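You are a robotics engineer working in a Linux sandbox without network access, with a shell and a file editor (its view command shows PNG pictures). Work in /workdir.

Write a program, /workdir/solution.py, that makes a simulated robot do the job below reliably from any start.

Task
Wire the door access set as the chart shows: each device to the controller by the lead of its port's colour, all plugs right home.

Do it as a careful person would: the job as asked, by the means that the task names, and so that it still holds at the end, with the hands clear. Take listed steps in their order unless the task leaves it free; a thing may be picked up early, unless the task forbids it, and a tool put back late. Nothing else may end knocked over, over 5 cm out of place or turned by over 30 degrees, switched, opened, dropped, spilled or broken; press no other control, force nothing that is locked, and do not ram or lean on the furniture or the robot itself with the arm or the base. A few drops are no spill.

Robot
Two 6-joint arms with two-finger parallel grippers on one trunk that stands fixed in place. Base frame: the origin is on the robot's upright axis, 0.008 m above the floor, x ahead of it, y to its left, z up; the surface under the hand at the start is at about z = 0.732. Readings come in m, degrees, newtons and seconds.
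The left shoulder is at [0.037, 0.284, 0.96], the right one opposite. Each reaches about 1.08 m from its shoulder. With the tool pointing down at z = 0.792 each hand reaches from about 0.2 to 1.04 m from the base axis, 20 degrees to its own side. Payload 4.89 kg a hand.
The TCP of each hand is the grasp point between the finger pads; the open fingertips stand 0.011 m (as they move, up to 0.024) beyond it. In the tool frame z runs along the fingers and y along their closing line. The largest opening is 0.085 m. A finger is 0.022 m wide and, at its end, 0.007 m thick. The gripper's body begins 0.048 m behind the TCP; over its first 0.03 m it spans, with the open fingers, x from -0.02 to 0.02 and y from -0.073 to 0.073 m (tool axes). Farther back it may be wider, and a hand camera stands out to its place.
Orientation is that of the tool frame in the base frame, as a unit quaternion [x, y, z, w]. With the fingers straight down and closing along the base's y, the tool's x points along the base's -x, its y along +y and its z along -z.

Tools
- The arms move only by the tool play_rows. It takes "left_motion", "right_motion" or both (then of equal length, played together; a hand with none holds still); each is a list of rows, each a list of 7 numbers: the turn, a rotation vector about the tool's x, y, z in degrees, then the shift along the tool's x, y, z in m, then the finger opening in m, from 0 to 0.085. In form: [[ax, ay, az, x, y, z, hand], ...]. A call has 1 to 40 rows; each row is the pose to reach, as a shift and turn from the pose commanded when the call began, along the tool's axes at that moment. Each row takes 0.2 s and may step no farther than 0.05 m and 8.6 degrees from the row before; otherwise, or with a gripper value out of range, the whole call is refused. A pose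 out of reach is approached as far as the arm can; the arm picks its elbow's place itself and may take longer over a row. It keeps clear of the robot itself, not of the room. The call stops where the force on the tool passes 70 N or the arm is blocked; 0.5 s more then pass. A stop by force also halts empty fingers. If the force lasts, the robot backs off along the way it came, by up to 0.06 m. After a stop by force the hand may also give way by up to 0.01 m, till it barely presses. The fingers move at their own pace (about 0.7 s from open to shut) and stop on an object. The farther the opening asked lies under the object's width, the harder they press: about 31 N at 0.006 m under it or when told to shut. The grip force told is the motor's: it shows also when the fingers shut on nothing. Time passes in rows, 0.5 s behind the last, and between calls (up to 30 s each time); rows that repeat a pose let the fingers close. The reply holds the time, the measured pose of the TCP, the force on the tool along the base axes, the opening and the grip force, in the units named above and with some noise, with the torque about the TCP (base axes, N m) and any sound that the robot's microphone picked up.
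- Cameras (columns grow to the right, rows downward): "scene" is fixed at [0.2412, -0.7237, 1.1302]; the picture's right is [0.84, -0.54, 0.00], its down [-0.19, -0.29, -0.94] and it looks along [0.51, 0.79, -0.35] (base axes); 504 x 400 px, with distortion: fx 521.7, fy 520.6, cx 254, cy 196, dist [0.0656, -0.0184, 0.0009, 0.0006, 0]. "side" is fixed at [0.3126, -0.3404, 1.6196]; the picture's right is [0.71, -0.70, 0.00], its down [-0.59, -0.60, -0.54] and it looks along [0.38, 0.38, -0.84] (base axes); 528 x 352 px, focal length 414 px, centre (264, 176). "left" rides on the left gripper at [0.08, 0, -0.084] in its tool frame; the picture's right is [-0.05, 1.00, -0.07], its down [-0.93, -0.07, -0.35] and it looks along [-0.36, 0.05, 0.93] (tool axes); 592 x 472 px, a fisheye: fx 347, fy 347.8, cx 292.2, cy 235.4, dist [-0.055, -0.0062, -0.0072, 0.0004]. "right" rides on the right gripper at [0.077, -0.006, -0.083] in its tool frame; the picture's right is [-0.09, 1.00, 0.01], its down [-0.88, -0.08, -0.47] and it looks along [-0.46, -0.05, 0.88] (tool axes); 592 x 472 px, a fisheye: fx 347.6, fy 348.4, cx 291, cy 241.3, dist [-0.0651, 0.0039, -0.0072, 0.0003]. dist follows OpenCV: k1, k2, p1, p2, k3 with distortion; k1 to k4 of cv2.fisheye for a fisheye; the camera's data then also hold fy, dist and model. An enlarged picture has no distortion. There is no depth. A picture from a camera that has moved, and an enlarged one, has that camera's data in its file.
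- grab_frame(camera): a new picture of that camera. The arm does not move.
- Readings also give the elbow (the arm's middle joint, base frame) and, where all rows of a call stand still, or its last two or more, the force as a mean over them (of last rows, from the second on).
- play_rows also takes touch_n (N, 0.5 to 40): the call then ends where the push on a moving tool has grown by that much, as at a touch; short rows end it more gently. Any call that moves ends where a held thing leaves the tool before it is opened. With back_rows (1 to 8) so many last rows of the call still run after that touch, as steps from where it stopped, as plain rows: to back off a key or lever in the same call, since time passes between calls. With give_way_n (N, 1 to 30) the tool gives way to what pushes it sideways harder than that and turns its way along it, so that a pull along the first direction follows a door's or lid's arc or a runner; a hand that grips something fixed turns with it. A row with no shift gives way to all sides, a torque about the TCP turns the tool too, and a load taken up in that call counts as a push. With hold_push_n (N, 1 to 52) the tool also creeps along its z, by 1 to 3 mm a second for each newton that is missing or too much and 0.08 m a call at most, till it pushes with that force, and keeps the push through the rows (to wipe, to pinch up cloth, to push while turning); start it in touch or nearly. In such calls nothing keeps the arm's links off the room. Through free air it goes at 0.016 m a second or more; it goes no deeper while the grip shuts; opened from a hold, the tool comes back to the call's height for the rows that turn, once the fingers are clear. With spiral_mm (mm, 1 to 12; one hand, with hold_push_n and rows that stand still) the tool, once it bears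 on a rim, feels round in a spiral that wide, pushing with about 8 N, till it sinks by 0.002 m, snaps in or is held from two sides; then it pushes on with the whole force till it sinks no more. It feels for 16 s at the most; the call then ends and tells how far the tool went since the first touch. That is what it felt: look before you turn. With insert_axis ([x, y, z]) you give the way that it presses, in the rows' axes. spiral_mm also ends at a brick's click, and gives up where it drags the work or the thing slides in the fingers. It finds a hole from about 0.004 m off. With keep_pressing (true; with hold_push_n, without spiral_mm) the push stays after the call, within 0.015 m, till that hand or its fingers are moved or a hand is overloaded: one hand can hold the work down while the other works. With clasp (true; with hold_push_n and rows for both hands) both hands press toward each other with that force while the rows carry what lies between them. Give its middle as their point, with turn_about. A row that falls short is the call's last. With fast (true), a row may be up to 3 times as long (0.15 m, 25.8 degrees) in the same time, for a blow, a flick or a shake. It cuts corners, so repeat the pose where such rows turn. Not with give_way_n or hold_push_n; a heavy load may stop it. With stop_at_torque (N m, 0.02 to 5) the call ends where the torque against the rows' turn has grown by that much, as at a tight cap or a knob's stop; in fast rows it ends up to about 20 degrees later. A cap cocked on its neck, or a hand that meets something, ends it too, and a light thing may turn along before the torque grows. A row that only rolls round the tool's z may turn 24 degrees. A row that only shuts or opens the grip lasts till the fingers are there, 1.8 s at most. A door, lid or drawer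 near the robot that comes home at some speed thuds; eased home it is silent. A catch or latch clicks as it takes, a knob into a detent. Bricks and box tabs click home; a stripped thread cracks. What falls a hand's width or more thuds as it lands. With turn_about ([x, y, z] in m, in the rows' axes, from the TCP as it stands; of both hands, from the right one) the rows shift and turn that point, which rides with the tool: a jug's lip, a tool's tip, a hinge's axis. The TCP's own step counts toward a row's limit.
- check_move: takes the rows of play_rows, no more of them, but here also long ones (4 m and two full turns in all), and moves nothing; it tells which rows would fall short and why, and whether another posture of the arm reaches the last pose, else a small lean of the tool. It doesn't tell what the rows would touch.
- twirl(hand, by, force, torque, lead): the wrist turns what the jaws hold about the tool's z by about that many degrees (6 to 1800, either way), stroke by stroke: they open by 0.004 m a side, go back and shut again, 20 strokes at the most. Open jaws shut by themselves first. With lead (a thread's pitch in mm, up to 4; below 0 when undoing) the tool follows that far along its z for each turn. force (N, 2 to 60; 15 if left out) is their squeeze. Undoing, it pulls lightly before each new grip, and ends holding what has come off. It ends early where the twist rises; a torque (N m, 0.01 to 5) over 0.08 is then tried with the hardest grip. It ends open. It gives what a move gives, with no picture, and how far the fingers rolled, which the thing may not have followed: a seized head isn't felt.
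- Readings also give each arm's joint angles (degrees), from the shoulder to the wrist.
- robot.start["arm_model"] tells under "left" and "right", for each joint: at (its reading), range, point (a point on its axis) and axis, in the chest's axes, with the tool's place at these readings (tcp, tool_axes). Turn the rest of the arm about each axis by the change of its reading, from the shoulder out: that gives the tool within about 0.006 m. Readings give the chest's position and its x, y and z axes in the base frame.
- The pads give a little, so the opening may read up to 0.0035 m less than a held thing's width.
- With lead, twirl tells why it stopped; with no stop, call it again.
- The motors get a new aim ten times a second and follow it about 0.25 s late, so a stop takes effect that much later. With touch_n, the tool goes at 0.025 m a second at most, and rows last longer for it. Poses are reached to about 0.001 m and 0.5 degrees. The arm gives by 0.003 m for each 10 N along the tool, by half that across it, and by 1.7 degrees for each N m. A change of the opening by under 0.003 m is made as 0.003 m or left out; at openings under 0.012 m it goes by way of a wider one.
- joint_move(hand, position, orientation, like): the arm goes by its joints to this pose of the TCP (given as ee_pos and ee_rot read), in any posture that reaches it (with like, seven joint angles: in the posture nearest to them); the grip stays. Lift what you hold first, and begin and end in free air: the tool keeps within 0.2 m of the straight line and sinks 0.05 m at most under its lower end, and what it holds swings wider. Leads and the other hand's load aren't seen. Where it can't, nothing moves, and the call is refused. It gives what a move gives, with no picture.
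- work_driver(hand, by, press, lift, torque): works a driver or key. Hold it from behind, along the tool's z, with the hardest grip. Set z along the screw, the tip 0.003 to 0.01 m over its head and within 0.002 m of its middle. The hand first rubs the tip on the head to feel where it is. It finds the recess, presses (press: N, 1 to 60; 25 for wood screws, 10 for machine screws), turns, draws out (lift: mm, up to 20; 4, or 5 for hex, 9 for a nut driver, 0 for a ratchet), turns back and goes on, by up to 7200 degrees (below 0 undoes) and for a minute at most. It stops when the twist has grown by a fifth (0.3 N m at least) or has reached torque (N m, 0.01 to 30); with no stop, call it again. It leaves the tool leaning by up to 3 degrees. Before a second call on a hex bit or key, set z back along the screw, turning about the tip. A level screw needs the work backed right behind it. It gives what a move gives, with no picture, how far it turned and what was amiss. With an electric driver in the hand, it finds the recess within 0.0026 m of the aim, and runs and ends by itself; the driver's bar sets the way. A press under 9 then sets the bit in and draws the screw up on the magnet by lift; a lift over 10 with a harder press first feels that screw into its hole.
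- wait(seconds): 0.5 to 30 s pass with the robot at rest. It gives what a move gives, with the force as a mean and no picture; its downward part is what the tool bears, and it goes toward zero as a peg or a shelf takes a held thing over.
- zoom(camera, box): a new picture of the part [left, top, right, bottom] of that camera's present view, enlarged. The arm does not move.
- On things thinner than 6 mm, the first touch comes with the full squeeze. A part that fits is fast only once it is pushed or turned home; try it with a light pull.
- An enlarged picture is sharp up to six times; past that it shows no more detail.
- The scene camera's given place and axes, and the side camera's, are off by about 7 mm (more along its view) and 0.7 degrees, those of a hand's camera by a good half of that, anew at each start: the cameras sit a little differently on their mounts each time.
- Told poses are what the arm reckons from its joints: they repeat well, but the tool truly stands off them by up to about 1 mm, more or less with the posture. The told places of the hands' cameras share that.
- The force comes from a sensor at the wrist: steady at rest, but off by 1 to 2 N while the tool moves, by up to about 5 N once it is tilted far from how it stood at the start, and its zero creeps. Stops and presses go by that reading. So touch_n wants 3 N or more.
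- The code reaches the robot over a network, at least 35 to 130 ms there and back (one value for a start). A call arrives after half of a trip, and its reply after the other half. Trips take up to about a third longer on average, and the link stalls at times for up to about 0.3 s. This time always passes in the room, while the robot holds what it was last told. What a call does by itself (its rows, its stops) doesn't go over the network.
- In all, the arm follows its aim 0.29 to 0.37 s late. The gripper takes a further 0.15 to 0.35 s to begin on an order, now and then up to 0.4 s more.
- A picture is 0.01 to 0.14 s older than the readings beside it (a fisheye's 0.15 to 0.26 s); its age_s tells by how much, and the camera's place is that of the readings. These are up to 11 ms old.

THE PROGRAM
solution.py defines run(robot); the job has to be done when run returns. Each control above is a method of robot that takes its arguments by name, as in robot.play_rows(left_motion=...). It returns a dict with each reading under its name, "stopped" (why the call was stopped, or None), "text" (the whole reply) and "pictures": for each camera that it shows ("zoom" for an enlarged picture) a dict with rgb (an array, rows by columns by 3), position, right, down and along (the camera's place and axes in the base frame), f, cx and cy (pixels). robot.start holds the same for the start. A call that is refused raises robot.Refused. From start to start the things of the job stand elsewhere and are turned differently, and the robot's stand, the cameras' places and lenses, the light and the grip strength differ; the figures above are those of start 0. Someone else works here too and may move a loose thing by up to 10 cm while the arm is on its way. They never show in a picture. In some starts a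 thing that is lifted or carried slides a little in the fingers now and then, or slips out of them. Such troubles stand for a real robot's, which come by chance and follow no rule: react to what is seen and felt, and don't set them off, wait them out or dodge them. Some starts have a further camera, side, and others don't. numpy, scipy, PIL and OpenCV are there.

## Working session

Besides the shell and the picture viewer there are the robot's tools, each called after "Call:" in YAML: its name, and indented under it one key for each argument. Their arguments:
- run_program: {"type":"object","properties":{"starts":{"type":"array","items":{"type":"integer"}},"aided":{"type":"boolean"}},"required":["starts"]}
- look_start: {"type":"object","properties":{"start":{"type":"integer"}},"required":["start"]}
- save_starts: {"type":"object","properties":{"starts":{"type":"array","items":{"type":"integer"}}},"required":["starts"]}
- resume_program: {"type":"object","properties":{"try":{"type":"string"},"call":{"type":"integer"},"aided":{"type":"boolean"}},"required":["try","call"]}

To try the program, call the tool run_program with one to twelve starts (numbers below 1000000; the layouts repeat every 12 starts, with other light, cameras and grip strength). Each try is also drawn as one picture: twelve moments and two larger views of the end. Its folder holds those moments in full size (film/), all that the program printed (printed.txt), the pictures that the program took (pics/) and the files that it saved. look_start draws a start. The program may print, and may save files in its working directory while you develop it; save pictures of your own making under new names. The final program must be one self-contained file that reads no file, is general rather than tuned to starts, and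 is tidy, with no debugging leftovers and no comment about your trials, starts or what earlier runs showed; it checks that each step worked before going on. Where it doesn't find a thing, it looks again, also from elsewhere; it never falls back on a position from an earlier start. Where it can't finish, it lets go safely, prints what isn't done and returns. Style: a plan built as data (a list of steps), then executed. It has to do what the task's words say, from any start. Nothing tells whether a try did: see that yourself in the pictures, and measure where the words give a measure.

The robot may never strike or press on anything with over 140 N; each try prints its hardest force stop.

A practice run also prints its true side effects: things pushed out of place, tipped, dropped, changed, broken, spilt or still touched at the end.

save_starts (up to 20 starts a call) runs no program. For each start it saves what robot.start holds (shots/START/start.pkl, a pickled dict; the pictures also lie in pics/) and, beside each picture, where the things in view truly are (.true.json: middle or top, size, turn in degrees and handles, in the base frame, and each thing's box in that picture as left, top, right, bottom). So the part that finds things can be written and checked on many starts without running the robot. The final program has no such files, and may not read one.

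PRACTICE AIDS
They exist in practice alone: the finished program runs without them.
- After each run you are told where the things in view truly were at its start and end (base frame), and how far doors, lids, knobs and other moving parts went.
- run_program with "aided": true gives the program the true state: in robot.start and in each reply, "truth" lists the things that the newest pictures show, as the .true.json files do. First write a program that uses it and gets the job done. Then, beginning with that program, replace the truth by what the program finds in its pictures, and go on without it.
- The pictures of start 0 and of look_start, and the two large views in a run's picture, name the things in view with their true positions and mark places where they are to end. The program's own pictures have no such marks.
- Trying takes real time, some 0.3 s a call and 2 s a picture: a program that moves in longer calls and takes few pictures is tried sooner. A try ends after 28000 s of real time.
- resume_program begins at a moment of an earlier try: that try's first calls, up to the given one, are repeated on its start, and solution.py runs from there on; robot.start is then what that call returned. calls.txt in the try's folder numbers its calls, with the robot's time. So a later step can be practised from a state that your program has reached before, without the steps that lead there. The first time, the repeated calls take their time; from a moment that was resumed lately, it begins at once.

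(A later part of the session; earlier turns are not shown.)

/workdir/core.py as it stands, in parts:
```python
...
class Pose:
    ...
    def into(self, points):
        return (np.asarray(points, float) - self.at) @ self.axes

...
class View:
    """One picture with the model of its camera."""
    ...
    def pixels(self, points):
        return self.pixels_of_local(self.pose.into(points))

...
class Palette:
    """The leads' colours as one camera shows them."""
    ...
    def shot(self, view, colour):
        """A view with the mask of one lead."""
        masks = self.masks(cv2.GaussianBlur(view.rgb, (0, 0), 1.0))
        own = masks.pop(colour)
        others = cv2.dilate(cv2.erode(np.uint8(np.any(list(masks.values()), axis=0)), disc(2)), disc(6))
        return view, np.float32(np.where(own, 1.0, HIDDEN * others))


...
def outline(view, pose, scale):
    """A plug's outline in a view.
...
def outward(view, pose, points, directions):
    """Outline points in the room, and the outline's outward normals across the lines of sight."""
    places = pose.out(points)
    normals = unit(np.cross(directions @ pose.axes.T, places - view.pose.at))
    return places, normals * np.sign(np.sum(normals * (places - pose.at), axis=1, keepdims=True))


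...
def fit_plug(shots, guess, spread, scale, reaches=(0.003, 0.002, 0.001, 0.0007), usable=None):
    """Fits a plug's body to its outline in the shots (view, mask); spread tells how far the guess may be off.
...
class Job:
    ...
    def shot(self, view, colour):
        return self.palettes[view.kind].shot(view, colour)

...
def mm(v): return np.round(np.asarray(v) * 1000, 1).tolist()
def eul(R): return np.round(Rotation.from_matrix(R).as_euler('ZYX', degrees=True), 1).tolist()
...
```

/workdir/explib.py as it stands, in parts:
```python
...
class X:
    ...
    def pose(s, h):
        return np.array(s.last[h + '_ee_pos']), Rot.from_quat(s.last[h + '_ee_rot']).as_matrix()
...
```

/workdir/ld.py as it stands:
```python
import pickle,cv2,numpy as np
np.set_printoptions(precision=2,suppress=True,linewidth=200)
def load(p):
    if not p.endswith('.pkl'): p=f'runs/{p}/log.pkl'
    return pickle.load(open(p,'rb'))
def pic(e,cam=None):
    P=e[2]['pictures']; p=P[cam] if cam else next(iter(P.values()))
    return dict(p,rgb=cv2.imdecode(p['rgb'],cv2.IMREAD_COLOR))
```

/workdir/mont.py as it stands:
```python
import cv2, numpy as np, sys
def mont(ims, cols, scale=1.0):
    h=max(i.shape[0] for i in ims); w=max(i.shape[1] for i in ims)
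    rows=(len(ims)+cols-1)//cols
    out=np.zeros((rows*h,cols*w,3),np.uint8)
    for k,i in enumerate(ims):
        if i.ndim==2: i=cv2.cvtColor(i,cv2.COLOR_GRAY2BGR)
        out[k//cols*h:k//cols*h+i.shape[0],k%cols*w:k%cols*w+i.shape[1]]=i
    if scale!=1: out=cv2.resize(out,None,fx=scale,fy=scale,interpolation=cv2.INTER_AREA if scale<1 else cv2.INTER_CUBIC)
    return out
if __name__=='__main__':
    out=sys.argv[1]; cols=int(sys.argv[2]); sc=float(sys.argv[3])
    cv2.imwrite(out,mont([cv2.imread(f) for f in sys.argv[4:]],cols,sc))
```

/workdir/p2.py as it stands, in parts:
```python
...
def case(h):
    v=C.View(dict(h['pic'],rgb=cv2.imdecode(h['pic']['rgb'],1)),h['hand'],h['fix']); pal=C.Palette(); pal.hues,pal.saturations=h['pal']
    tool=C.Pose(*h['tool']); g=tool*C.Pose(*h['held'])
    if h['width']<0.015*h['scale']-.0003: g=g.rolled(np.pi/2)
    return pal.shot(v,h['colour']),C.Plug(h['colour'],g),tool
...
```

```bash
cd /workdir && cat src/c_plugs.py; cat mv.py
```

```text
# ---------------------------------------------------------------- finding the plugs

BODY_HALF = np.array([0.015, 0.008, 0.007])     # a plug's body; its x points to the tip
BODY_ROUNDING = 0.0021
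BOOT_LENGTH = 0.012
BOOT_RADIUS = 0.00453                           # at the body
BOOT_TAPER = 0.175
TIP_LENGTH = {"red": 0.0095, "orange": 0.0095, "yellow": 0.013, "green": 0.014, "blue": 0.013}
FLAT_TIPS = ("yellow", "blue")
WARM = ("red", "orange", "yellow")              # a colour cast shifts these hues alike
SATURATIONS = {"red": 0.67, "orange": 0.74, "yellow": 0.75, "green": 0.5, "blue": 0.6}
HIDDEN = 0.4                                    # a mask's value where another lead is in the way
BOX = np.array(list(itertools.product((-1.0, 1.0), repeat=3)))


class Palette:
    """The leads' colours as one camera shows them."""

    def __init__(self):
        self.hues, self.saturations = dict(HUES), dict(SATURATIONS)

    def masks(self, rgb):
        hue, saturation, value = np.moveaxis(cv2.cvtColor(np.float32(rgb), cv2.COLOR_RGB2HSV), -1, 0)
        off = np.array([abs(wrap(hue - own, 360)) for own in self.hues.values()])
        nearest, vivid = off.argmin(0), saturation * value > 10
        return {colour: (nearest == k) & vivid & (off[k] < (30 if colour in ("green", "blue") else 16))
                & (saturation > 0.64 * self.saturations[colour]) for k, colour in enumerate(self.hues)}

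    def learn(self, rgb):
        """Adapts to pixels that show nothing but leads and table."""
        hsv = cv2.cvtColor(np.float32(rgb), cv2.COLOR_RGB2HSV)
        hues = hsv[ndimage.binary_erosion((hsv[..., 1] > 0.45) & (hsv[..., 2] > 25))][:, 0]
        cast = max(range(-13, 14), key=lambda cast: sum(
            np.exp(-(wrap(hues - HUES[colour] - cast, 360) / 6) ** 2).sum() ** 0.5 for colour in WARM))
        self.hues.update({colour: HUES[colour] + cast for colour in WARM if len(hues) > 200})
        for _ in range(3):
            for colour, mask in self.masks(rgb).items():
                mask = ndimage.binary_erosion(mask)
                if mask.sum() > 200:
                    self.hues[colour] = HUES[colour] + np.median(wrap(hsv[mask][:, 0] - HUES[colour], 360))
                    self.saturations[colour] = np.median(hsv[mask][:, 1])

    def shot(self, view, colour):
        """A view with the mask of one lead."""
        masks = self.masks(cv2.GaussianBlur(view.rgb, (0, 0), 1.0))
        own = masks.pop(colour)
        others = cv2.dilate(cv2.erode(np.uint8(np.any(list(masks.values()), axis=0)), disc(2)), disc(6))
        return view, np.float32(np.where(own, 1.0, HIDDEN * others))


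@dataclass(eq=False)
class Plug:
    colour: str
    pose: Pose
    quality: float = 0.0

    @property
    def cant(self):
        """How far it is rolled from lying on one of its faces."""
        return wrap(self.pose.roll, np.pi / 2)


def disc(radius):
    return cv2.getStructuringElement(cv2.MORPH_ELLIPSE, (2 * round(radius) + 1,) * 2)


def plug_template(yaw, slant, step, size):
    """Weights that answer to a lying plug's outline in a picture laid on the table."""
    def shadow(points):
        points = points @ heading(yaw).T
        flat = (points[:, :2] - points[:, 2:] * slant) / step + size // 2
        canvas = np.zeros((size, size), np.uint8)
        return cv2.fillConvexPoly(canvas, cv2.convexHull(np.int32(np.rint(flat[:, ::-1] * 8))), 1, shift=3)

    def grown(mask, by):
        return cv2.dilate(mask, disc(by / step)) > 0

    body = shadow(BOX * (BODY_HALF - 0.0012))
    boot = shadow(BOX * [0.007, 0.0015, 0.001] - [BODY_HALF[0] + 0.007, 0, 0])
    border = grown(body, 0.005) & ~grown(body, 0.002) & ~grown(boot, 0.003)
    boot = (boot > 0) & (body == 0)
    return np.float32(0.75 * body / body.sum() + 0.25 * boot / max(boot.sum(), 1) - 0.9 * border / border.sum())


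def spot_plugs(mask, grid, eye, colour):
    """Rough poses of the plugs in one colour's mask, which lies on a level grid seen from eye."""
    step = float(np.linalg.norm(grid[1, 0] - grid[0, 0]))
    axes = heading(yaw_of(grid[1, 0] - grid[0, 0]))
    thick = cv2.distanceTransform(cv2.morphologyEx(np.uint8(mask), cv2.MORPH_CLOSE, disc(0.003 / step)), cv2.DIST_L2, 5)
    blobs = ndimage.label(ndimage.binary_dilation(thick > 0.0042 / step, iterations=round(0.008 / step)))[0]
    size = round(0.07 / step) | 1
    yaws = np.radians(np.arange(-180, 180, 6))
    found = []
    for part in ndimage.find_objects(blobs):
        part = tuple(slice(max(0, s.start - size // 2), s.stop + size // 2) for s in part)
        ray = (grid[part].mean((0, 1)) - eye) @ axes
        patch = np.float32(mask[part])
        scores = np.array([cv2.filter2D(patch, -1, plug_template(yaw, ray[:2] / ray[2], step, size),
                                        borderType=cv2.BORDER_CONSTANT) for yaw in yaws])
        best = scores.max(0)
        for row, column in np.argwhere((best == ndimage.maximum_filter(best, round(0.012 / step))) & (best > 0.45)):
            pose = Pose(grid[part][row, column], axes @ heading(yaws[scores[:, row, column].argmax()]))
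            found.append(Plug(colour, pose, float(best[row, column])))
    return distinct(found)


def distinct(plugs):
    """The best plugs first, without those that would overlap a better one."""
    kept = []
    for plug in sorted(plugs, key=lambda plug: -plug.quality):
        if not any((abs(other.pose.into(plug.pose.at)[:2]) < (0.024, 0.013)).all() for other in kept):
            kept.append(plug)
    return kept


def outline(view, pose, scale):
    """A plug's outline in a view.

    Gives points on its core, which the rounding surrounds, and the outline's directions there,
    both in the plug's frame.
    """
    return [np.vstack(parts) for parts in zip(body_outline(view, pose, scale), boot_outline(view, pose, scale))]


def boot_outline(view, pose, scale):
    across = unit(np.cross(pose.into(view.pose.at), [1.0, 0, 0])) * [[1], [-1]]
    flanks = -BOOT_TAPER * across - [1.0, 0, 0]
    steps = np.arange(0.001, BOOT_LENGTH - 0.001, 0.0004)[:, None, None]
    points = ((BOOT_RADIUS - BODY_ROUNDING) * across - [BODY_HALF[0], 0, 0] + steps * flanks) * scale
    body = ConvexHull(view.pixels(pose.out(BOX * BODY_HALF * scale))).equations
    free = (view.pixels(pose.out(points)) @ body[:, :2].T + body[:, 2]).max(-1) > 0
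    return points[free], unit(flanks + 0 * steps)[free]


def body_outline(view, pose, scale):
    eye, spacing = pose.into(view.pose.at), 0.0005
    corners = BOX * (BODY_HALF - BODY_ROUNDING) * scale
    ring = corners[ConvexHull(view.pixels(pose.out(corners))).vertices]
    points, directions = [], []
    for a, b, c in zip(ring, np.roll(ring, -1, axis=0), np.roll(ring, -2, axis=0)):
        sight = unit(b - eye)
        coming, going = (edge - sight * (edge @ sight) for edge in (b - a, c - b))
        shares = np.linspace(0, 1, int(np.linalg.norm(coming) / spacing))[:, None]
        bend = np.arccos(np.clip(unit(coming) @ unit(going), -1, 1))
        turns = np.linspace(0, 1, int(bend * BODY_ROUNDING / spacing) + 2)[1:-1, None]
        points += [a + shares * (b - a), b + 0 * turns]
        directions += [unit(b - a) + 0 * shares, unit(unit(coming) * (1 - turns) + unit(going) * turns)]
    points, directions = np.vstack(points), np.vstack(directions)
    places, normals = outward(view, pose, points, directions)
    boot = pose.out(np.outer(-BODY_HALF[0] - np.linspace(0.0, 0.02, 9), [1.0, 0, 0])) - view.pose.at
    rays = unit(places + normals * BODY_ROUNDING - view.pose.at)
    free = np.linalg.norm(np.cross(rays[:, None], boot), axis=2).min(1) > BOOT_RADIUS
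    return points[free], directions[free]


def outward(view, pose, points, directions):
    """Outline points in the room, and the outline's outward normals across the lines of sight."""
    places = pose.out(points)
    normals = unit(np.cross(directions @ pose.axes.T, places - view.pose.at))
    return places, normals * np.sign(np.sum(normals * (places - pose.at), axis=1, keepdims=True))


def outline_rays(view, mask, pose, scale, reach, usable):
    """Rays to the borders of the mask that lie within reach of the usable part of the expected outline."""
    points, directions = outline(view, pose, scale)
    places, normals = outward(view, pose, points, directions)
    wanted = usable(places, normals) if usable else np.ones(len(points), bool)
    step, pad = 0.00008, 10
    offsets = np.arange(-round(reach / step) - pad, round(reach / step) + pad + 1) * step
    lines = places[:, None] + normals[:, None] * (offsets + BODY_ROUNDING * scale)[None, :, None]
    values, seen = view.sample(lines, mask)
    values = ndimage.uniform_filter1d(values, 5, axis=1)
    inside, clear = values > 0.5, np.roll(abs(values - HIDDEN) > 0.01, -7, axis=1)
    border = (inside[:, :-1] & (~inside & seen & clear)[:, 1:])[:, pad:-pad]
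    nearest = np.where(border, abs(offsets[pad:-pad - 1]), 1.0).argmin(1) + pad
    slope = np.linalg.norm(ndimage.gaussian_filter1d(np.float32(view.sample(lines)[0]), 1.2, axis=1, order=1), axis=2)
    near = nearest[:, None] + np.arange(-8, 6)
    weights = np.take_along_axis(slope, near, axis=1)
    weights = np.clip(weights - weights.max(1, keepdims=True) * 0.6, 0, None) + 1e-9
    edges = places + normals * ((weights * offsets[near]).sum(1) / weights.sum(1) + BODY_ROUNDING * scale)[:, None]
    visible = wanted & clear[:, len(offsets) // 2]
    keep = visible & border.any(1)
    return points[keep], directions[keep], unit(edges - view.pose.at)[keep], max(visible.sum(), 0.7 * wanted.sum())


def fit_plug(shots, guess, spread, scale, reaches=(0.003, 0.002, 0.001, 0.0007), usable=None):
    """Fits a plug's body to its outline in the shots (view, mask); spread tells how far the guess may be off.

    The last shot is taken as exact, the others may have been taken from a little beside their told places.
    """
    spread = np.r_[spread, np.full(3 * len(shots) - 3, 0.0004)]
    change, share = np.zeros(len(spread)), 0.0

    def poses(scaled):
        values = scaled * spread
        pose = guess.pose.nudged(values[:6])
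        return [pose.shifted(shift) for shift in values[6:].reshape(-1, 3)] + [pose]

    def misfits(scaled, edges):
        result = []
        for (view, _), pose, (points, directions, rays, _) in zip(shots, poses(scaled), edges):
            places, normals = outward(view, pose, points, directions)
            depths = np.linalg.norm(places - view.pose.at, axis=1)
            sharpness = np.minimum(1.0, 0.00015 * view.focal[0] / depths)
            result.append((np.sum(normals * rays, axis=1) * depths - BODY_ROUNDING * scale) * sharpness)
        return np.concatenate(result)

    def residuals(scaled, edges, reach):
        misfit = misfits(scaled, edges)
        return np.r_[misfit / np.sqrt(1 + (misfit / (0.4 * reach)) ** 2) / max(0.0004, 0.4 * reach), scaled]

    for reach in reaches:
        found = [outline_rays(view, mask, pose, scale, reach, usable) for (view, mask), pose in zip(shots, poses(change))]
        change = least_squares(residuals, change, args=(found, reach), method="lm", max_nfev=12 * len(spread)).x
        share = np.sum(abs(misfits(change, found)) < 0.00025) / max(1, sum(edge[-1] for edge in found))
    return Plug(guess.colour, poses(change)[-1], float(share))


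def overlap(shots, pose, scale):
    """How well a pose's outline has the masks just inside it and not just outside it."""
    offsets = np.array([-0.003, -0.0018, -0.0006, 0.0006, 0.0018, 0.003])
    scores = []
    for view, mask in shots:
        places, normals = outward(view, pose, *outline(view, pose, scale))
        lines = places[:, None] + normals[:, None] * (BODY_ROUNDING + offsets[:, None])
        scores.append(np.mean(view.sample(lines, mask)[0] * -np.sign(offsets)))
    return 2 * np.mean(scores)


def fit_loose_plug(shots, guess, scale):
    """Fits a plug that may also be propped up, tilted, rolled or reversed, on the first view's line of sight."""
    spread = [0.003, 0.003, 0.003, 0.2, 0.15, 0.1]
    best = fit_plug(shots, guess, spread, scale)
    if best.quality < 0.8:
        sight, level = unit(shots[0][0].pose.at - guess.pose.at), heading(guess.pose.yaw)
        poses = [Pose(guess.pose.at + sight * rise, level @ turn([0, pitch, 0]) @ turn([roll, 0, 0]))
                 for rise in np.arange(0.0, 0.045, 0.003) for pitch in (-0.4, -0.2, 0.0, 0.2, 0.4)
                 for roll in (0.0, -0.5, 0.5, np.pi / 2) if rise > 0.012 * abs(pitch) - 0.001]
        for pose in sorted(poses, key=lambda pose: -overlap(shots, pose, scale))[:3]:
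            fit = fit_plug(shots, Plug(guess.colour, pose), spread, scale)
            best = fit if fit.quality > best.quality + 0.05 else best
    beyond = np.outer(BODY_HALF[0] + np.linspace(0.004, 0.018, 8), [1.0, 0, 0])[None]
    ahead, behind = (np.mean([view.sample(best.pose.out(way * beyond), mask)[0] for view, mask in shots])
                     for way in (1, -1))
    if ahead > behind + 0.3:
        return fit_plug(shots, Plug(best.colour, best.pose.nudged([0, 0, 0, 0, 0, np.pi])), spread, scale)
    return best


def fit_held_plug(shot, guess, tool, scale, play, good):
    """Fits a plug between the fingers; unless the fit is good, also as if it had slid, pitched or rolled."""
    def off_the_pads(places, normals):
        x, _, z = tool.into(places).T
        return (abs(x) > FINGER_HALF + 0.001) | (z > FINGER_TIP + 0.001) | (abs(normals @ tool.axes[:, 1]) < 0.75)

    best = fit_plug([shot], guess, [play, 0.001, 0.002, 0.01, 0.1, 0.01], scale, usable=off_the_pads)
    if best.quality < good or best.pose.angle_to(guess.pose) > 0.1:
        slides = (-0.006, -0.003, 0.0, 0.003, 0.006)
        poses = [Pose(guess.pose.at + tool.axes @ [x, 0, z], turn(tool.axes[:, 1] * pitch) @ guess.pose.axes).rolled(roll)
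                 for x in slides for z in slides for pitch in (-0.4, -0.2, 0.0, 0.2, 0.4)
                 for roll in (0.0, -0.3, 0.3, -0.7, 0.7, -1.3, 1.3)]
        for pose in sorted(poses, key=lambda pose: -overlap([shot], pose, scale))[:6]:
            fit = fit_plug([shot], Plug(guess.colour, pose), [0.002, 0.001, 0.002, 0.1, 0.1, 0.03], scale,
                           usable=off_the_pads)
            best = fit if fit.quality > best.quality + 0.05 else best
    return best


def level_grid(low, high, z, step):
    x, y = np.meshgrid(np.arange(low[0], high[0], step), np.arange(low[1], high[1], step), indexing="ij")
    return np.stack([x, y, np.full_like(x, z)], -1)

# montage of logged pictures from several runs: mv.py cols scale RUN:i,j,k ...
import sys
from ld import *
from mont import mont
ims=[]
for a in sys.argv[3:]:
    run,sel=a.split(':'); L=load(run); I=[i for i,e in enumerate(L) if e[0] in('zoom','grab_frame')]
    for k in eval(f'[{sel}]'):
        im=pic(L[I[k]])['rgb'][::-1,::-1,::-1].copy(); im=np.uint8(255*(im/255.)**0.75); cv2.putText(im,f'{run} {k}',(5,25),0,0.9,(255,255,255),2); ims.append(im)
cv2.imwrite('v/a.png',mont(ims,int(sys.argv[1]),float(sys.argv[2])))
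```

```bash
cd /workdir && cat ld.py | head -30; cat > h1.py <<'EOF'
# show hold pictures + masks: h1.py RUN i,j,k
import sys, numpy as np, cv2
from ld import *
from mont import mont
import core as S
run=sys.argv[1]; L=load(run); I=[i for i,e in enumerate(L) if e[0] in('zoom','grab_frame')]
pal=[e[1]['palettes'] for e in L if e[0]=='note' and e[1]['tag']=='palettes'][-1]
P=S.Palette(); P.hues,P.saturations=pal['zoom']
ims=[]
for k in eval('['+sys.argv[2]+']'):
    e=L[I[k]]; n=[x for x in L[I[k]:I[k]+3] if x[0]=='note'][0][1]
    v=S.View(pic(e),e[1]['camera']); _,m=P.shot(v,n['colour'])
    hsv=cv2.cvtColor(np.float32(cv2.GaussianBlur(v.rgb,(0,0),1)),cv2.COLOR_RGB2HSV)
    ims+= [v.rgb[::-1,::-1,::-1].copy(), cv2.cvtColor(np.uint8(255*m[::-1,::-1]),cv2.COLOR_GRAY2BGR), cv2.applyColorMap(np.uint8(255*hsv[::-1,::-1,1]),cv2.COLORMAP_JET)]
cv2.imwrite('v/a.png',mont(ims,3,0.55))
EOF
python h1.py 022_start978296 57,40
```

```text
import pickle,cv2,numpy as np
np.set_printoptions(precision=2,suppress=True,linewidth=200)
def load(p):
    if not p.endswith('.pkl'): p=f'runs/{p}/log.pkl'
    return pickle.load(open(p,'rb'))
def pic(e,cam=None):
    P=e[2]['pictures']; p=P[cam] if cam else next(iter(P.values()))
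    return dict(p,rgb=cv2.imdecode(p['rgb'],cv2.IMREAD_COLOR))
```

View /workdir/v/a.png

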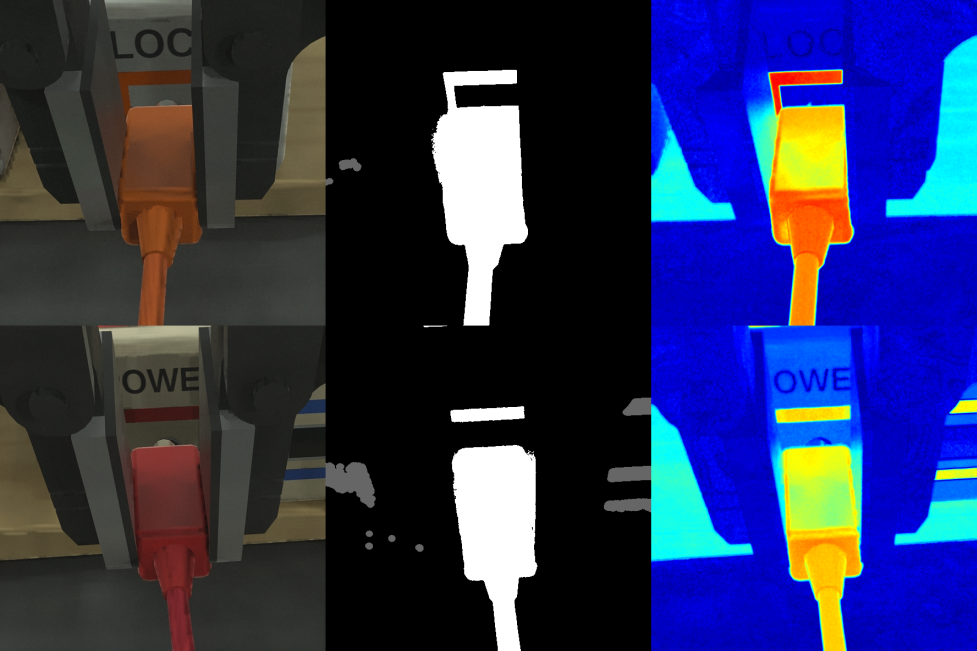

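```bash
cd /workdir && ls -t *.py | head -12; for f in p4.py p6.py; do echo "== $f"; cat $f; done; grep -l holds.pkl *.py
```

```text
h1.py
solution.py
final.py
core.py
p6.py
p5.py
p4.py
p3.py
p1.py
p2.py
g9.py
g8.py
== p4.py
from p2 import *
import sys
from multiprocessing import Pool
PAL=pickle.load(open('data/pals.pkl','rb'))
def f(a):
    i,mode=a; h=dict(H[i])
    if mode: hu,sa=PAL[h['run']]['zoom']; h['pal']=(hu,{c:s*mode+.2 for c,s in sa.items()})
    shot,g,tool=case(h); p=C.fit_held_plug(shot,g,tool,h['scale'],.002,0.)
    return [p.quality,*g.pose.into(p.pose.at)*1e3,np.degrees(C.Rotation.from_matrix(p.pose.axes@g.pose.axes.T).as_rotvec()@tool.axes[:,1])]
if __name__=='__main__':
    I=list(range(0,357,2))
    for mode in (0,.5,.6,.7):
        r=np.array(Pool(2).map(f,[(i,mode) for i in I])); print(mode,np.percentile(r[:,0],[2,5,10,50]),np.percentile(abs(r[:,1:]),[50,90],axis=0).ravel(),{c[0]:np.percentile([x[0] for x,i in zip(r,I) if H[i]['colour']==c],10).round(2).item() for c in C.HUES})
        print('   ',[np.round(f((i,mode)),1).tolist() for i in(293,294,295,352,139)])
== p6.py
from p2 import *
from multiprocessing import Pool
PAL=pickle.load(open('data/pals.pkl','rb')); bo=C.boot_outline
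def f(a):
    i,rad=a; h=dict(H[i]); h['pal']=PAL[h['run']]['zoom']
    C.BOOT_RADIUS=rad or .0046; C.boot_outline=bo if rad else lambda *a:(np.zeros((0,3)),)*2
    shot,g,tool=case(h); p=C.fit_held_plug(shot,g,tool,h['scale'],.002,0.)
    return [p.quality,*C.Pose(g.pose.at,(tool*C.Pose(*h['held'])).axes).into(p.pose.out([.026,0,0])-.026*g.pose.axes[:,0])*1e3,np.degrees(C.Rotation.from_matrix(p.pose.axes@g.pose.axes.T).as_rotvec()@tool.axes[:,1])]
if __name__=='__main__':
    I=[i for i in range(0,357) if i not in(293,294,295,139,112)]
    for rad in (0,.0046,.00452):
        r=np.array(Pool(2).map(f,[(i,rad) for i in I])); print(rad,np.percentile(r[:,0],[0,2,10,50]),'med',np.median(r[:,1:],0),'p2/98',np.percentile(r[:,1:],[2,98],axis=0).ravel(),'maxpitch',np.sort(abs(r[:,4]))[-4:])
        print('   ',[np.round(f((i,rad)),1).tolist() for i in(293,294,295,139,112)])
p2.py
```

```bash
cd /workdir && cat p2.py
```

```text
import pickle,numpy as np,cv2,core as C
np.set_printoptions(precision=2,suppress=True,linewidth=200)
H=pickle.load(open('data/holds.pkl','rb'))
def case(h):
    v=C.View(dict(h['pic'],rgb=cv2.imdecode(h['pic']['rgb'],1)),h['hand'],h['fix']); pal=C.Palette(); pal.hues,pal.saturations=h['pal']
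    tool=C.Pose(*h['tool']); g=tool*C.Pose(*h['held'])
    if h['width']<0.015*h['scale']-.0003: g=g.rolled(np.pi/2)
    return pal.shot(v,h['colour']),C.Plug(h['colour'],g),tool
if __name__=='__main__':
    W={}
    for h in H[::3]:
        if float(h['text'].split()[1])<.85: continue
        shot,g,tool=case(h); f=C.fit_held_plug(shot,g,tool,h['scale'],.002,.6); s=h['scale']
        xs=-np.arange(17,36,1.)*1e-3*s; ys=np.arange(-80,81)*1e-4*s
        P=np.stack(np.broadcast_arrays(xs[:,None],ys[None],0.),-1); W.setdefault(h['colour'],[]).append((shot[0].sample(f.pose.out(P),shot[1])[0]>.5).sum(1)*.05)
    print(np.arange(17,36))
    for c,w in W.items(): print(c,len(w),np.median(w,0),'\n   ',np.subtract(*np.percentile(w,[84,16],axis=0))/2)
    q=np.array([float(h['text'].split()[1]) for h in H]); print(np.histogram(q,[0,.5,.6,.7,.75,.8,.85,.9,1.01])[0])
    for i,h in enumerate(H):
        if 'NOSNAP' in h['next'] or 'shifted' in h['next'] or q[i]<.72: print(i,h['run'],h['k'],h['colour'],h['text'],'|',h['next'][:24],h['next'][-7:])
```

```bash
cd /workdir && cat > h2.py <<'EOF'
# holds from new-style logs: h2.py PREFIX...  -> data/holds2.pkl
import sys,glob,pickle,os
from ld import *
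import core as C
out=[]
for p in sys.argv[1:]:
  for d in sorted(glob.glob(f'runs/{p}_*')):
    if not os.path.exists(d+'/log.pkl'): continue
    run=d.split('/')[1]; L=load(run); k=-1
    for j,e in enumerate(L):
        if e[0] in('zoom','grab_frame'): k+=1; last=e
        elif e[0]=='play_rows': rep=e[2]
        elif e[0]=='note':
            n=e[1]
            if n['tag']=='ports': fixes,scale=n['fixes'],n['scale']
            if n['tag']=='palettes': pal=n['palettes']['zoom']
            if n['tag']=='hold':
                hand=last[1]['camera']
                nxt=[x[1] for x in L[j+1:j+40] if x[0]=='note'][0]['text']
                out.append(dict(run=run,k=k,hand=hand,fix=fixes[hand],scale=scale,pal=pal,pic=last[2]['pictures']['zoom'],colour=n['colour'],held=n['held'],text=n['text'],next=nxt,width=rep[hand+'_width'],
                    tool=(np.array(rep[hand+'_ee_pos']),C.Rotation.from_quat(rep[hand+'_ee_rot']).as_matrix())))
pickle.dump(out,open('data/holds2.pkl','wb')); print(len(out))
EOF
python h2.py 022; cat > h3.py <<'EOF'
from p2 import *
H2=pickle.load(open('data/holds2.pkl','rb'))
for h in H2:
    shot,g,tool=case(h)
    def off(places, normals):
        x, _, z = tool.into(places).T
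        return (abs(x) > C.FINGER_HALF + 0.001) | (z > C.FINGER_TIP + 0.001) | (abs(normals @ tool.axes[:, 1]) < 0.75)
    p=C.fit_plug([shot], g, [.002, 0.001, 0.002, 0.01, 0.1, 0.01], h['scale'], usable=off)
    print(h['run'][9:],h['k'],h['hand'][0],h['colour'][0],f'{p.quality:.2f}',C.mm(g.pose.into(p.pose.at)),C.eul(g.pose.axes.T@p.pose.axes),'|',h['text'])
EOF
python h3.py
```

```text
32
975143 50 r o 0.86 [0.4, 0.4, 0.1] [0.1, -0.3, -0.1] | q 0.86 by [0.4, 0.4, 0.1] [0.1, -0.3, -0.1]
975143 56 r o 0.83 [0.3, 0.6, 0.0] [-0.1, -0.2, -0.0] | q 0.83 by [0.3, 0.6, 0.0] [-0.1, -0.2, -0.0]
975143 62 r y 0.87 [-0.0, 0.7, -0.5] [0.1, -0.1, -0.0] | q 0.87 by [-0.0, 0.7, -0.5] [0.1, -0.1, -0.0]
975143 68 r y 0.91 [0.2, 0.4, -0.3] [0.3, 0.3, 0.0] | q 0.91 by [0.2, 0.4, -0.3] [0.3, 0.3, 0.0]
975143 74 l r 0.81 [0.5, -0.2, -0.4] [-0.1, -0.6, 0.0] | q 0.81 by [0.5, -0.2, -0.4] [-0.1, -0.6, 0.0]
975143 80 l r 0.82 [0.9, -0.3, -0.4] [-0.3, -0.5, 0.0] | q 0.82 by [0.9, -0.3, -0.4] [-0.3, -0.5, 0.0]
975143 86 r g 0.81 [0.4, 0.3, -0.5] [0.2, -0.2, -0.0] | q 0.81 by [0.4, 0.3, -0.5] [0.2, -0.2, -0.0]
975143 92 r g 0.82 [0.4, 0.6, -0.4] [0.1, -0.7, -0.1] | q 0.82 by [0.4, 0.6, -0.4] [0.1, -0.7, -0.1]
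975143 98 l b 0.86 [0.4, -0.0, -0.2] [-0.1, 0.4, -0.1] | q 0.86 by [0.4, -0.0, -0.2] [-0.1, 0.4, -0.1]
975143 104 l b 0.82 [0.3, -0.3, -0.4] [-0.1, 0.4, -0.0] | q 0.82 by [0.3, -0.3, -0.4] [-0.1, 0.4, -0.0]
978296 40 l r 0.83 [0.1, 0.1, -0.4] [0.1, 0.4, -0.0] | q 0.83 by [0.1, 0.1, -0.4] [0.1, 0.4, -0.0]
978296 46 l r 0.75 [0.1, 0.4, -0.0] [0.2, 0.7, -0.0] | q 0.75 by [0.1, 0.4, -0.0] [0.2, 0.7, -0.0]
978296 57 r o 0.50 [-0.1, 1.5, -0.0] [0.5, 0.0, -0.1] | q 0.80 by [-3.6, 0.2, 3.0] [1.6, 10.1, 89.5]
978296 63 r o 0.49 [0.1, 1.9, -0.1] [0.4, -0.8, -0.1] | q 0.79 by [-5.1, -1.0, 4.4] [-0.8, 5.9, -0.2]
978296 69 r o 0.56 [-0.1, 1.7, 0.1] [0.7, -0.2, -0.1] | q 0.80 by [-3.7, 0.4, 3.2] [1.9, 10.1, 89.4]
978296 75 r o 0.59 [-0.8, 1.3, -0.8] [1.0, -8.3, -0.2] | q 0.72 by [-6.4, -0.5, 5.0] [0.1, 11.3, 86.5]
978296 81 r o 0.54 [-0.2, 1.7, -0.2] [0.6, 0.0, -0.1] | q 0.76 by [-5.3, -1.1, 4.2] [-0.6, 6.2, -1.0]
978296 87 r o 0.52 [-0.0, 1.3, -0.4] [1.0, -2.1, -0.1] | q 0.75 by [-5.3, -1.4, 4.2] [-0.5, 4.7, -1.4]
978296 93 r y 0.53 [0.1, 1.8, -0.3] [0.4, 0.2, -0.1] | q 0.76 by [-4.0, 0.4, 3.1] [2.0, 10.5, 89.3]
978296 99 r y 0.57 [0.0, 1.5, 0.1] [0.4, 0.9, -0.1] | q 0.65 by [0.1, 0.1, 0.1] [0.6, 1.3, 0.5]
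978296 120 l y 0.85 [-0.4, 0.2, -0.2] [0.1, -2.1, -0.0] | q 0.85 by [-0.4, 0.2, -0.2] [0.1, -2.1, -0.0]
978296 126 l b 0.87 [0.3, 0.2, -0.5] [0.2, 0.3, 0.0] | q 0.87 by [0.3, 0.2, -0.5] [0.2, 0.3, 0.0]
978296 132 l b 0.89 [0.2, 0.1, -0.4] [0.1, 0.8, 0.0] | q 0.89 by [0.2, 0.1, -0.4] [0.1, 0.8, 0.0]
978296 138 r o 0.48 [-0.1, 1.7, -0.1] [0.3, -0.1, -0.1] | q 0.80 by [-3.5, 0.4, 2.9] [1.9, 10.1, 90.3]
978296 144 r o 0.52 [-0.0, 1.8, -0.0] [0.7, -0.6, -0.1] | q 0.80 by [-5.3, -0.9, 4.4] [-0.3, 5.6, -1.0]
978296 150 r o 0.59 [-0.4, 1.6, 0.2] [0.6, 0.1, -0.2] | q 0.85 by [-6.7, -0.3, 5.2] [1.1, 11.5, 86.7]
978296 156 r o 0.56 [-0.2, 1.2, -0.1] [0.5, -0.4, -0.1] | q 0.72 by [0.3, 0.8, -0.2] [3.4, 0.8, 1.4]
978296 172 r o 0.61 [-0.3, 1.7, 0.2] [0.2, 0.6, -0.1] | q 0.61 by [-0.3, 1.7, 0.2] [0.2, 0.6, -0.1]
978296 178 r g 0.46 [-0.3, 1.8, -0.2] [0.5, -0.3, -0.0] | q 0.78 by [-3.9, 0.4, 5.6] [1.9, 22.7, 89.6]
978296 184 l g 0.81 [0.4, 0.3, -0.5] [0.2, -0.1, -0.1] | q 0.81 by [0.4, 0.3, -0.5] [0.2, -0.1, -0.1]
978296 190 r g 0.56 [-0.1, 1.7, -0.2] [0.5, -0.0, -0.1] | q 0.78 by [-4.3, 0.1, 3.3] [1.0, 10.3, 87.9]
978296 196 r g 0.63 [-0.6, 1.8, 0.0] [0.2, -0.1, -0.1] | q 0.63 by [-0.6, 1.8, 0.0] [0.2, -0.1, -0.1]
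```

```bash
cd /workdir && grep -E ' (push|hold) ' runs/022_start978296/notes.txt | cut -c1-170 | grep -B1 push | tail -22; cat > h4.py <<'EOF'
from p2 import *
from mont import mont
import sys
H2=pickle.load(open('data/holds2.pkl','rb'))
ims=[]
for i in eval('['+sys.argv[1]+']'):
    h=H2[i]; shot,g,tool=case(h); v=shot[0]
    def off(places, normals):
        x, _, z = tool.into(places).T
        return (abs(x) > C.FINGER_HALF + 0.001) | (z > C.FINGER_TIP + 0.001) | (abs(normals @ tool.axes[:, 1]) < 0.75)
    p=C.fit_plug([shot], g, [.002, 0.001, 0.002, 0.01, 0.1, 0.01], h['scale'], usable=off)
    print(tool.into(v.pose.at)*1e3,h['fix']*1e3,h['held'][0]*1e3)
    im=cv2.resize(np.uint8(255*(v.rgb[...,::-1]/255.)**.7),None,fx=2,fy=2)
    for pose,col in((g.pose,(255,255,0)),(p.pose,(0,255,0))):
        pl,n=C.outward(v,pose,*C.outline(v,pose,h['scale'])); u=off(pl,n)
        for q,k in zip(v.pixels(pl+n*C.BODY_ROUNDING*h['scale']),u): cv2.circle(im,tuple(np.int32(q*2+.5)),3 if k else 1,col,-1)
    for s in(1,-1):
        P=tool.out([[.011,s*h['width']/2,-.014],[.011,s*h['width']/2,.0238],[-.011,s*h['width']/2,.0238],[-.011,s*h['width']/2,-.014]])
        cv2.polylines(im,[np.int32(v.pixels(P)*2+.5)],True,(255,0,255),1)
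    ims.append(im[::-1,::-1][150:1050,250:950])
cv2.imwrite('v/a.png',mont(ims,2,0.8))
EOF
python h4.py 12,13
```

```text
152 p46 hold q 0.75 by [0.1, 0.4, -0.0] [0.2, 0.7, -0.0]
162 p46 push 8.6:1 6.8:6 5.2:12 4.4:17 3.5:21 0.7:16! -0.8:21 -0.9:28 side [1. 7.] 
--
563 p99 hold q 0.65 by [0.1, 0.1, 0.1] [0.6, 1.3, 0.5]
576 p99 push 11.9:0 9.5:5 6.6:8 5.1:13 5.0:18 1.8:16 0.1:18! -0.0:22 -0.2:30 side [-2.  7.] 
727 p120 hold q 0.85 by [-0.4, 0.2, -0.2] [0.1, -2.1, -0.0]
739 p120 push 12.8:1 10.5:5 7.1:7 5.9:13 4.8:16 1.8:13! 0.7:17 0.5:24 side [4. 5.] 
778 p126 hold q 0.87 by [0.3, 0.2, -0.5] [0.2, 0.3, 0.0]
790 p126 push 11.7:-1 9.5:4 6.7:5 5.1:11 3.5:14 0.5:9! -0.1:19 -0.1:27 side [4. 5.] 
825 p132 hold q 0.89 by [0.2, 0.1, -0.4] [0.1, 0.8, 0.0]
836 p132 push 12.1:1 9.0:3 6.1:5 3.9:9 0.3:10! -0.1:20 -0.2:24 side [1. 4.] 
--
1009 p156 hold q 0.72 by [0.3, 0.8, -0.2] [3.4, 0.8, 1.4]
1023 p156 push 9.0:1 6.9:7 5.0:13 4.3:15 2.3:17 0.8:17! -0.0:21 -0.1:29 side [-4.  4.] 
1118 p172 hold q 0.61 by [-0.3, 1.7, 0.2] [0.2, 0.6, -0.1]
1129 p172 push 9.1:1 6.7:5 4.7:11 1.9:10! 0.3:14 0.3:23 side [1. 7.] 
--
1211 p184 hold q 0.81 by [0.4, 0.3, -0.5] [0.2, -0.1, -0.1]
1223 p184 push 13.2:-0 10.1:2 6.6:3 4.8:7 1.4:9 -0.5:14! -0.5:21 -0.6:26 side [7. 5.] 
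--
1296 p196 hold q 0.63 by [-0.6, 1.8, 0.0] [0.2, -0.1, -0.1]
1308 p196 push 13.2:1 10.3:2 7.5:2 5.0:7 1.7:9! 0.4:16 0.4:24 side [2. 6.] 
[ 78.7  -10.2  -75.68] [-5.05 -3.82  3.07  3.   -2.23 -3.24] [-2.27  0.   21.13]
[ 78.83  -9.8  -76.  ] [-5.05 -3.82  3.07  3.   -2.23 -3.24] [-2.04 -0.   21.09]
```

View /workdir/v/a.png

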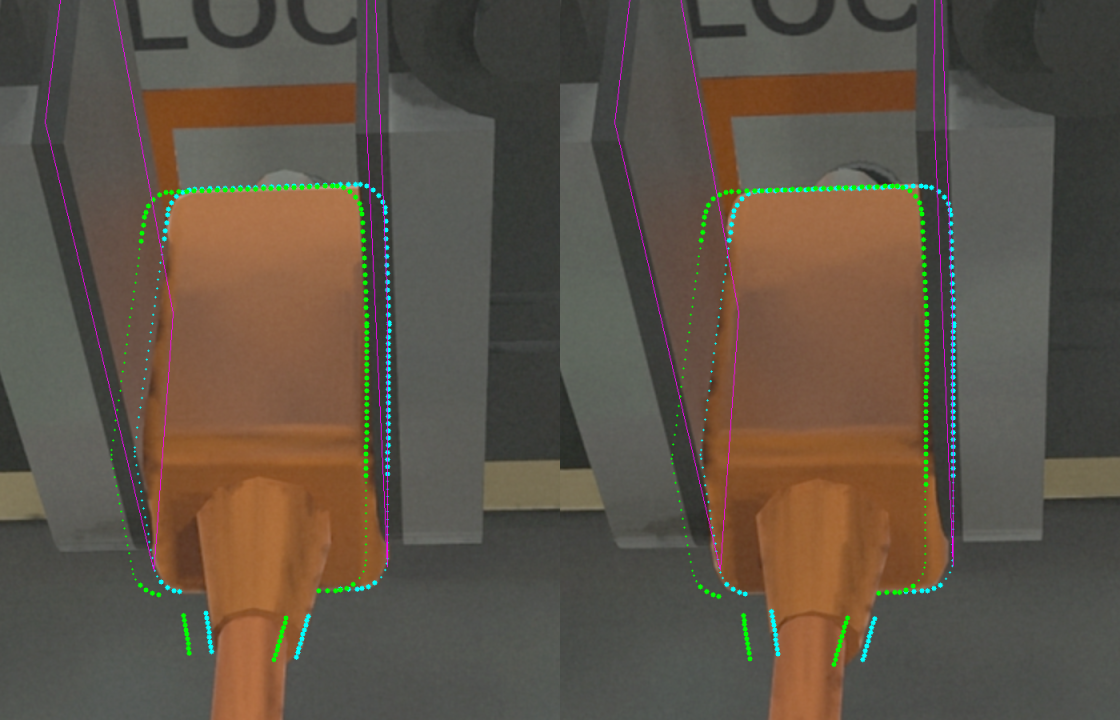

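```bash
cd /workdir && cat > h5.py <<'EOF'
from p2 import *
from multiprocessing import Pool
PAL=pickle.load(open('data/pals.pkl','rb'))
H2=pickle.load(open('data/holds2.pkl','rb'))
A=[dict(h,pal=PAL[h['run']]['zoom']) for h in H]+H2
def f(a):
    i,mode=a; h=A[i]
    shot,g,tool=case(h); eye=tool.into(shot[0].pose.at)
    def old(places, normals):
        x, _, z = tool.into(places).T
        return (abs(x) > C.FINGER_HALF + 0.001) | (z > C.FINGER_TIP + 0.001) | (abs(normals @ tool.axes[:, 1]) < 0.75)
    def new(places,normals):
        sights=tool.into(places+normals*C.BODY_ROUNDING)-eye
        x,y,z=(eye+np.linspace(0.6,mode[0],30)[:,None,None]*sights).T
        return ((abs(x)>C.FINGER_HALF+.001)|(z>C.FINGER_TIP+.001)|(abs(y)<h['width']/2-mode[1])).all(1)
    p=C.fit_plug([shot], g, [.002, 0.001, 0.002, 0.01, 0.1, 0.01], h['scale'], usable=new if mode else old)
    return [p.quality,*C.Pose(g.pose.at,(tool*C.Pose(*h['held'])).axes).into(p.pose.out([.026,0,0])-.026*g.pose.axes[:,0])*1e3,np.degrees(C.Rotation.from_matrix(p.pose.axes@g.pose.axes.T).as_rotvec()@tool.axes[:,1])]
if __name__=='__main__':
    odd=(293,294,295,139,112); I=[i for i in range(len(A)) if i not in odd and not 357<=i<len(H)]
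    print(len(H),len(A))
    for mode in (None,(1,.001),(1.3,.001)):
        r=np.array(Pool(2).map(f,[(i,mode) for i in I])); print(mode,np.percentile(r[:,0],[0,2,10,50]),'med',np.median(r[:,1:],0),'p1/99',np.percentile(r[:,1:],[1,99],axis=0).ravel(),'maxpitch',np.sort(abs(r[:,4]))[-4:])
        print('   ',[np.round(f((i,mode)),1).tolist() for i in odd]); print('   worst',[(I[k],A[I[k]]['run'],A[I[k]]['k'],r[k].round(1).tolist()) for k in np.argsort(r[:,0])[:4]])
EOF
time python h5.py
```

```text
364 396
None [0.46 0.51 0.75 0.84] med [ 0.35 -0.05 -0.36 -0.03] p1/99 [-0.69 -0.83 -1.27 -3.42  1.99  1.97  1.38  1.54] maxpitch [3.45 3.6  6.75 8.34]
    [[0.7, -1.2, -0.1, 4.7, -8.7], [0.8, -0.2, -0.3, 3.5, -9.3], [0.9, -2.2, -0.2, 4.2, -11.2], [0.6, 0.1, -0.2, 4.6, -8.1], [0.4, -0.1, 1.9, -2.6, 3.9]]
   worst [(392, '022_start978296', 178, [0.5, -0.3, 2.0, -0.0, -0.3]), (356, '021_start978296', 104, [0.5, -0.8, 1.8, 3.0, -6.8]), (348, '021_start978296', 41, [0.5, 0.6, 1.9, -0.2, -0.5]), (387, '022_start978296', 138, [0.5, -0.1, 1.9, -0.0, -0.1])]
(1, 0.001) [0.78 0.83 0.88 0.93] med [-0.03 -0.08 -0.26  0.46] p1/99 [-0.6  -0.79 -1.12 -2.43  0.95  0.56  0.94  2.18] maxpitch [3.06 3.22 3.33 3.72]
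    [[0.8, -1.2, 0.3, 4.6, -8.5], [0.8, -0.9, -0.4, 3.5, -7.5], [0.9, -2.3, -0.1, 4.2, -11.2], [0.9, -0.3, -0.4, 4.7, -7.4], [0.4, -0.9, 1.9, -2.4, 4.5]]
   worst [(85, '010_start128', 60, [0.8, 0.7, -0.0, 0.3, 0.7]), (300, '021_start498300', 66, [0.8, -0.1, 0.2, -1.1, 1.4]), (84, '010_start128', 59, [0.8, 0.3, 0.0, 0.7, -0.4]), (390, '022_start978296', 156, [0.8, 0.0, -0.4, -0.2, 0.1])]
(1.3, 0.001) [0.76 0.82 0.87 0.93] med [-0.04 -0.08 -0.26  0.45] p1/99 [-0.63 -0.79 -1.1  -2.36  0.96  0.58  0.94  2.18] maxpitch [3.11 3.27 3.33 3.73]
    [[0.8, -1.2, 0.3, 4.6, -8.5], [0.8, -0.8, -0.4, 3.5, -7.5], [0.9, -2.2, -0.1, 4.3, -11.5], [0.9, -0.3, -0.4, 4.7, -7.4], [0.4, -0.7, 1.9, -2.4, 4.3]]
   worst [(390, '022_start978296', 156, [0.8, -0.0, -0.4, -0.2, 0.1]), (84, '010_start128', 59, [0.8, 0.3, -0.0, 0.7, -0.3]), (85, '010_start128', 60, [0.8, 0.7, -0.0, 0.3, 0.7]), (395, '022_start978296', 196, [0.8, -0.2, -0.0, -0.2, 0.3])]
real	0m42.926s
user	1m16.438s
sys	0m4.565s
```

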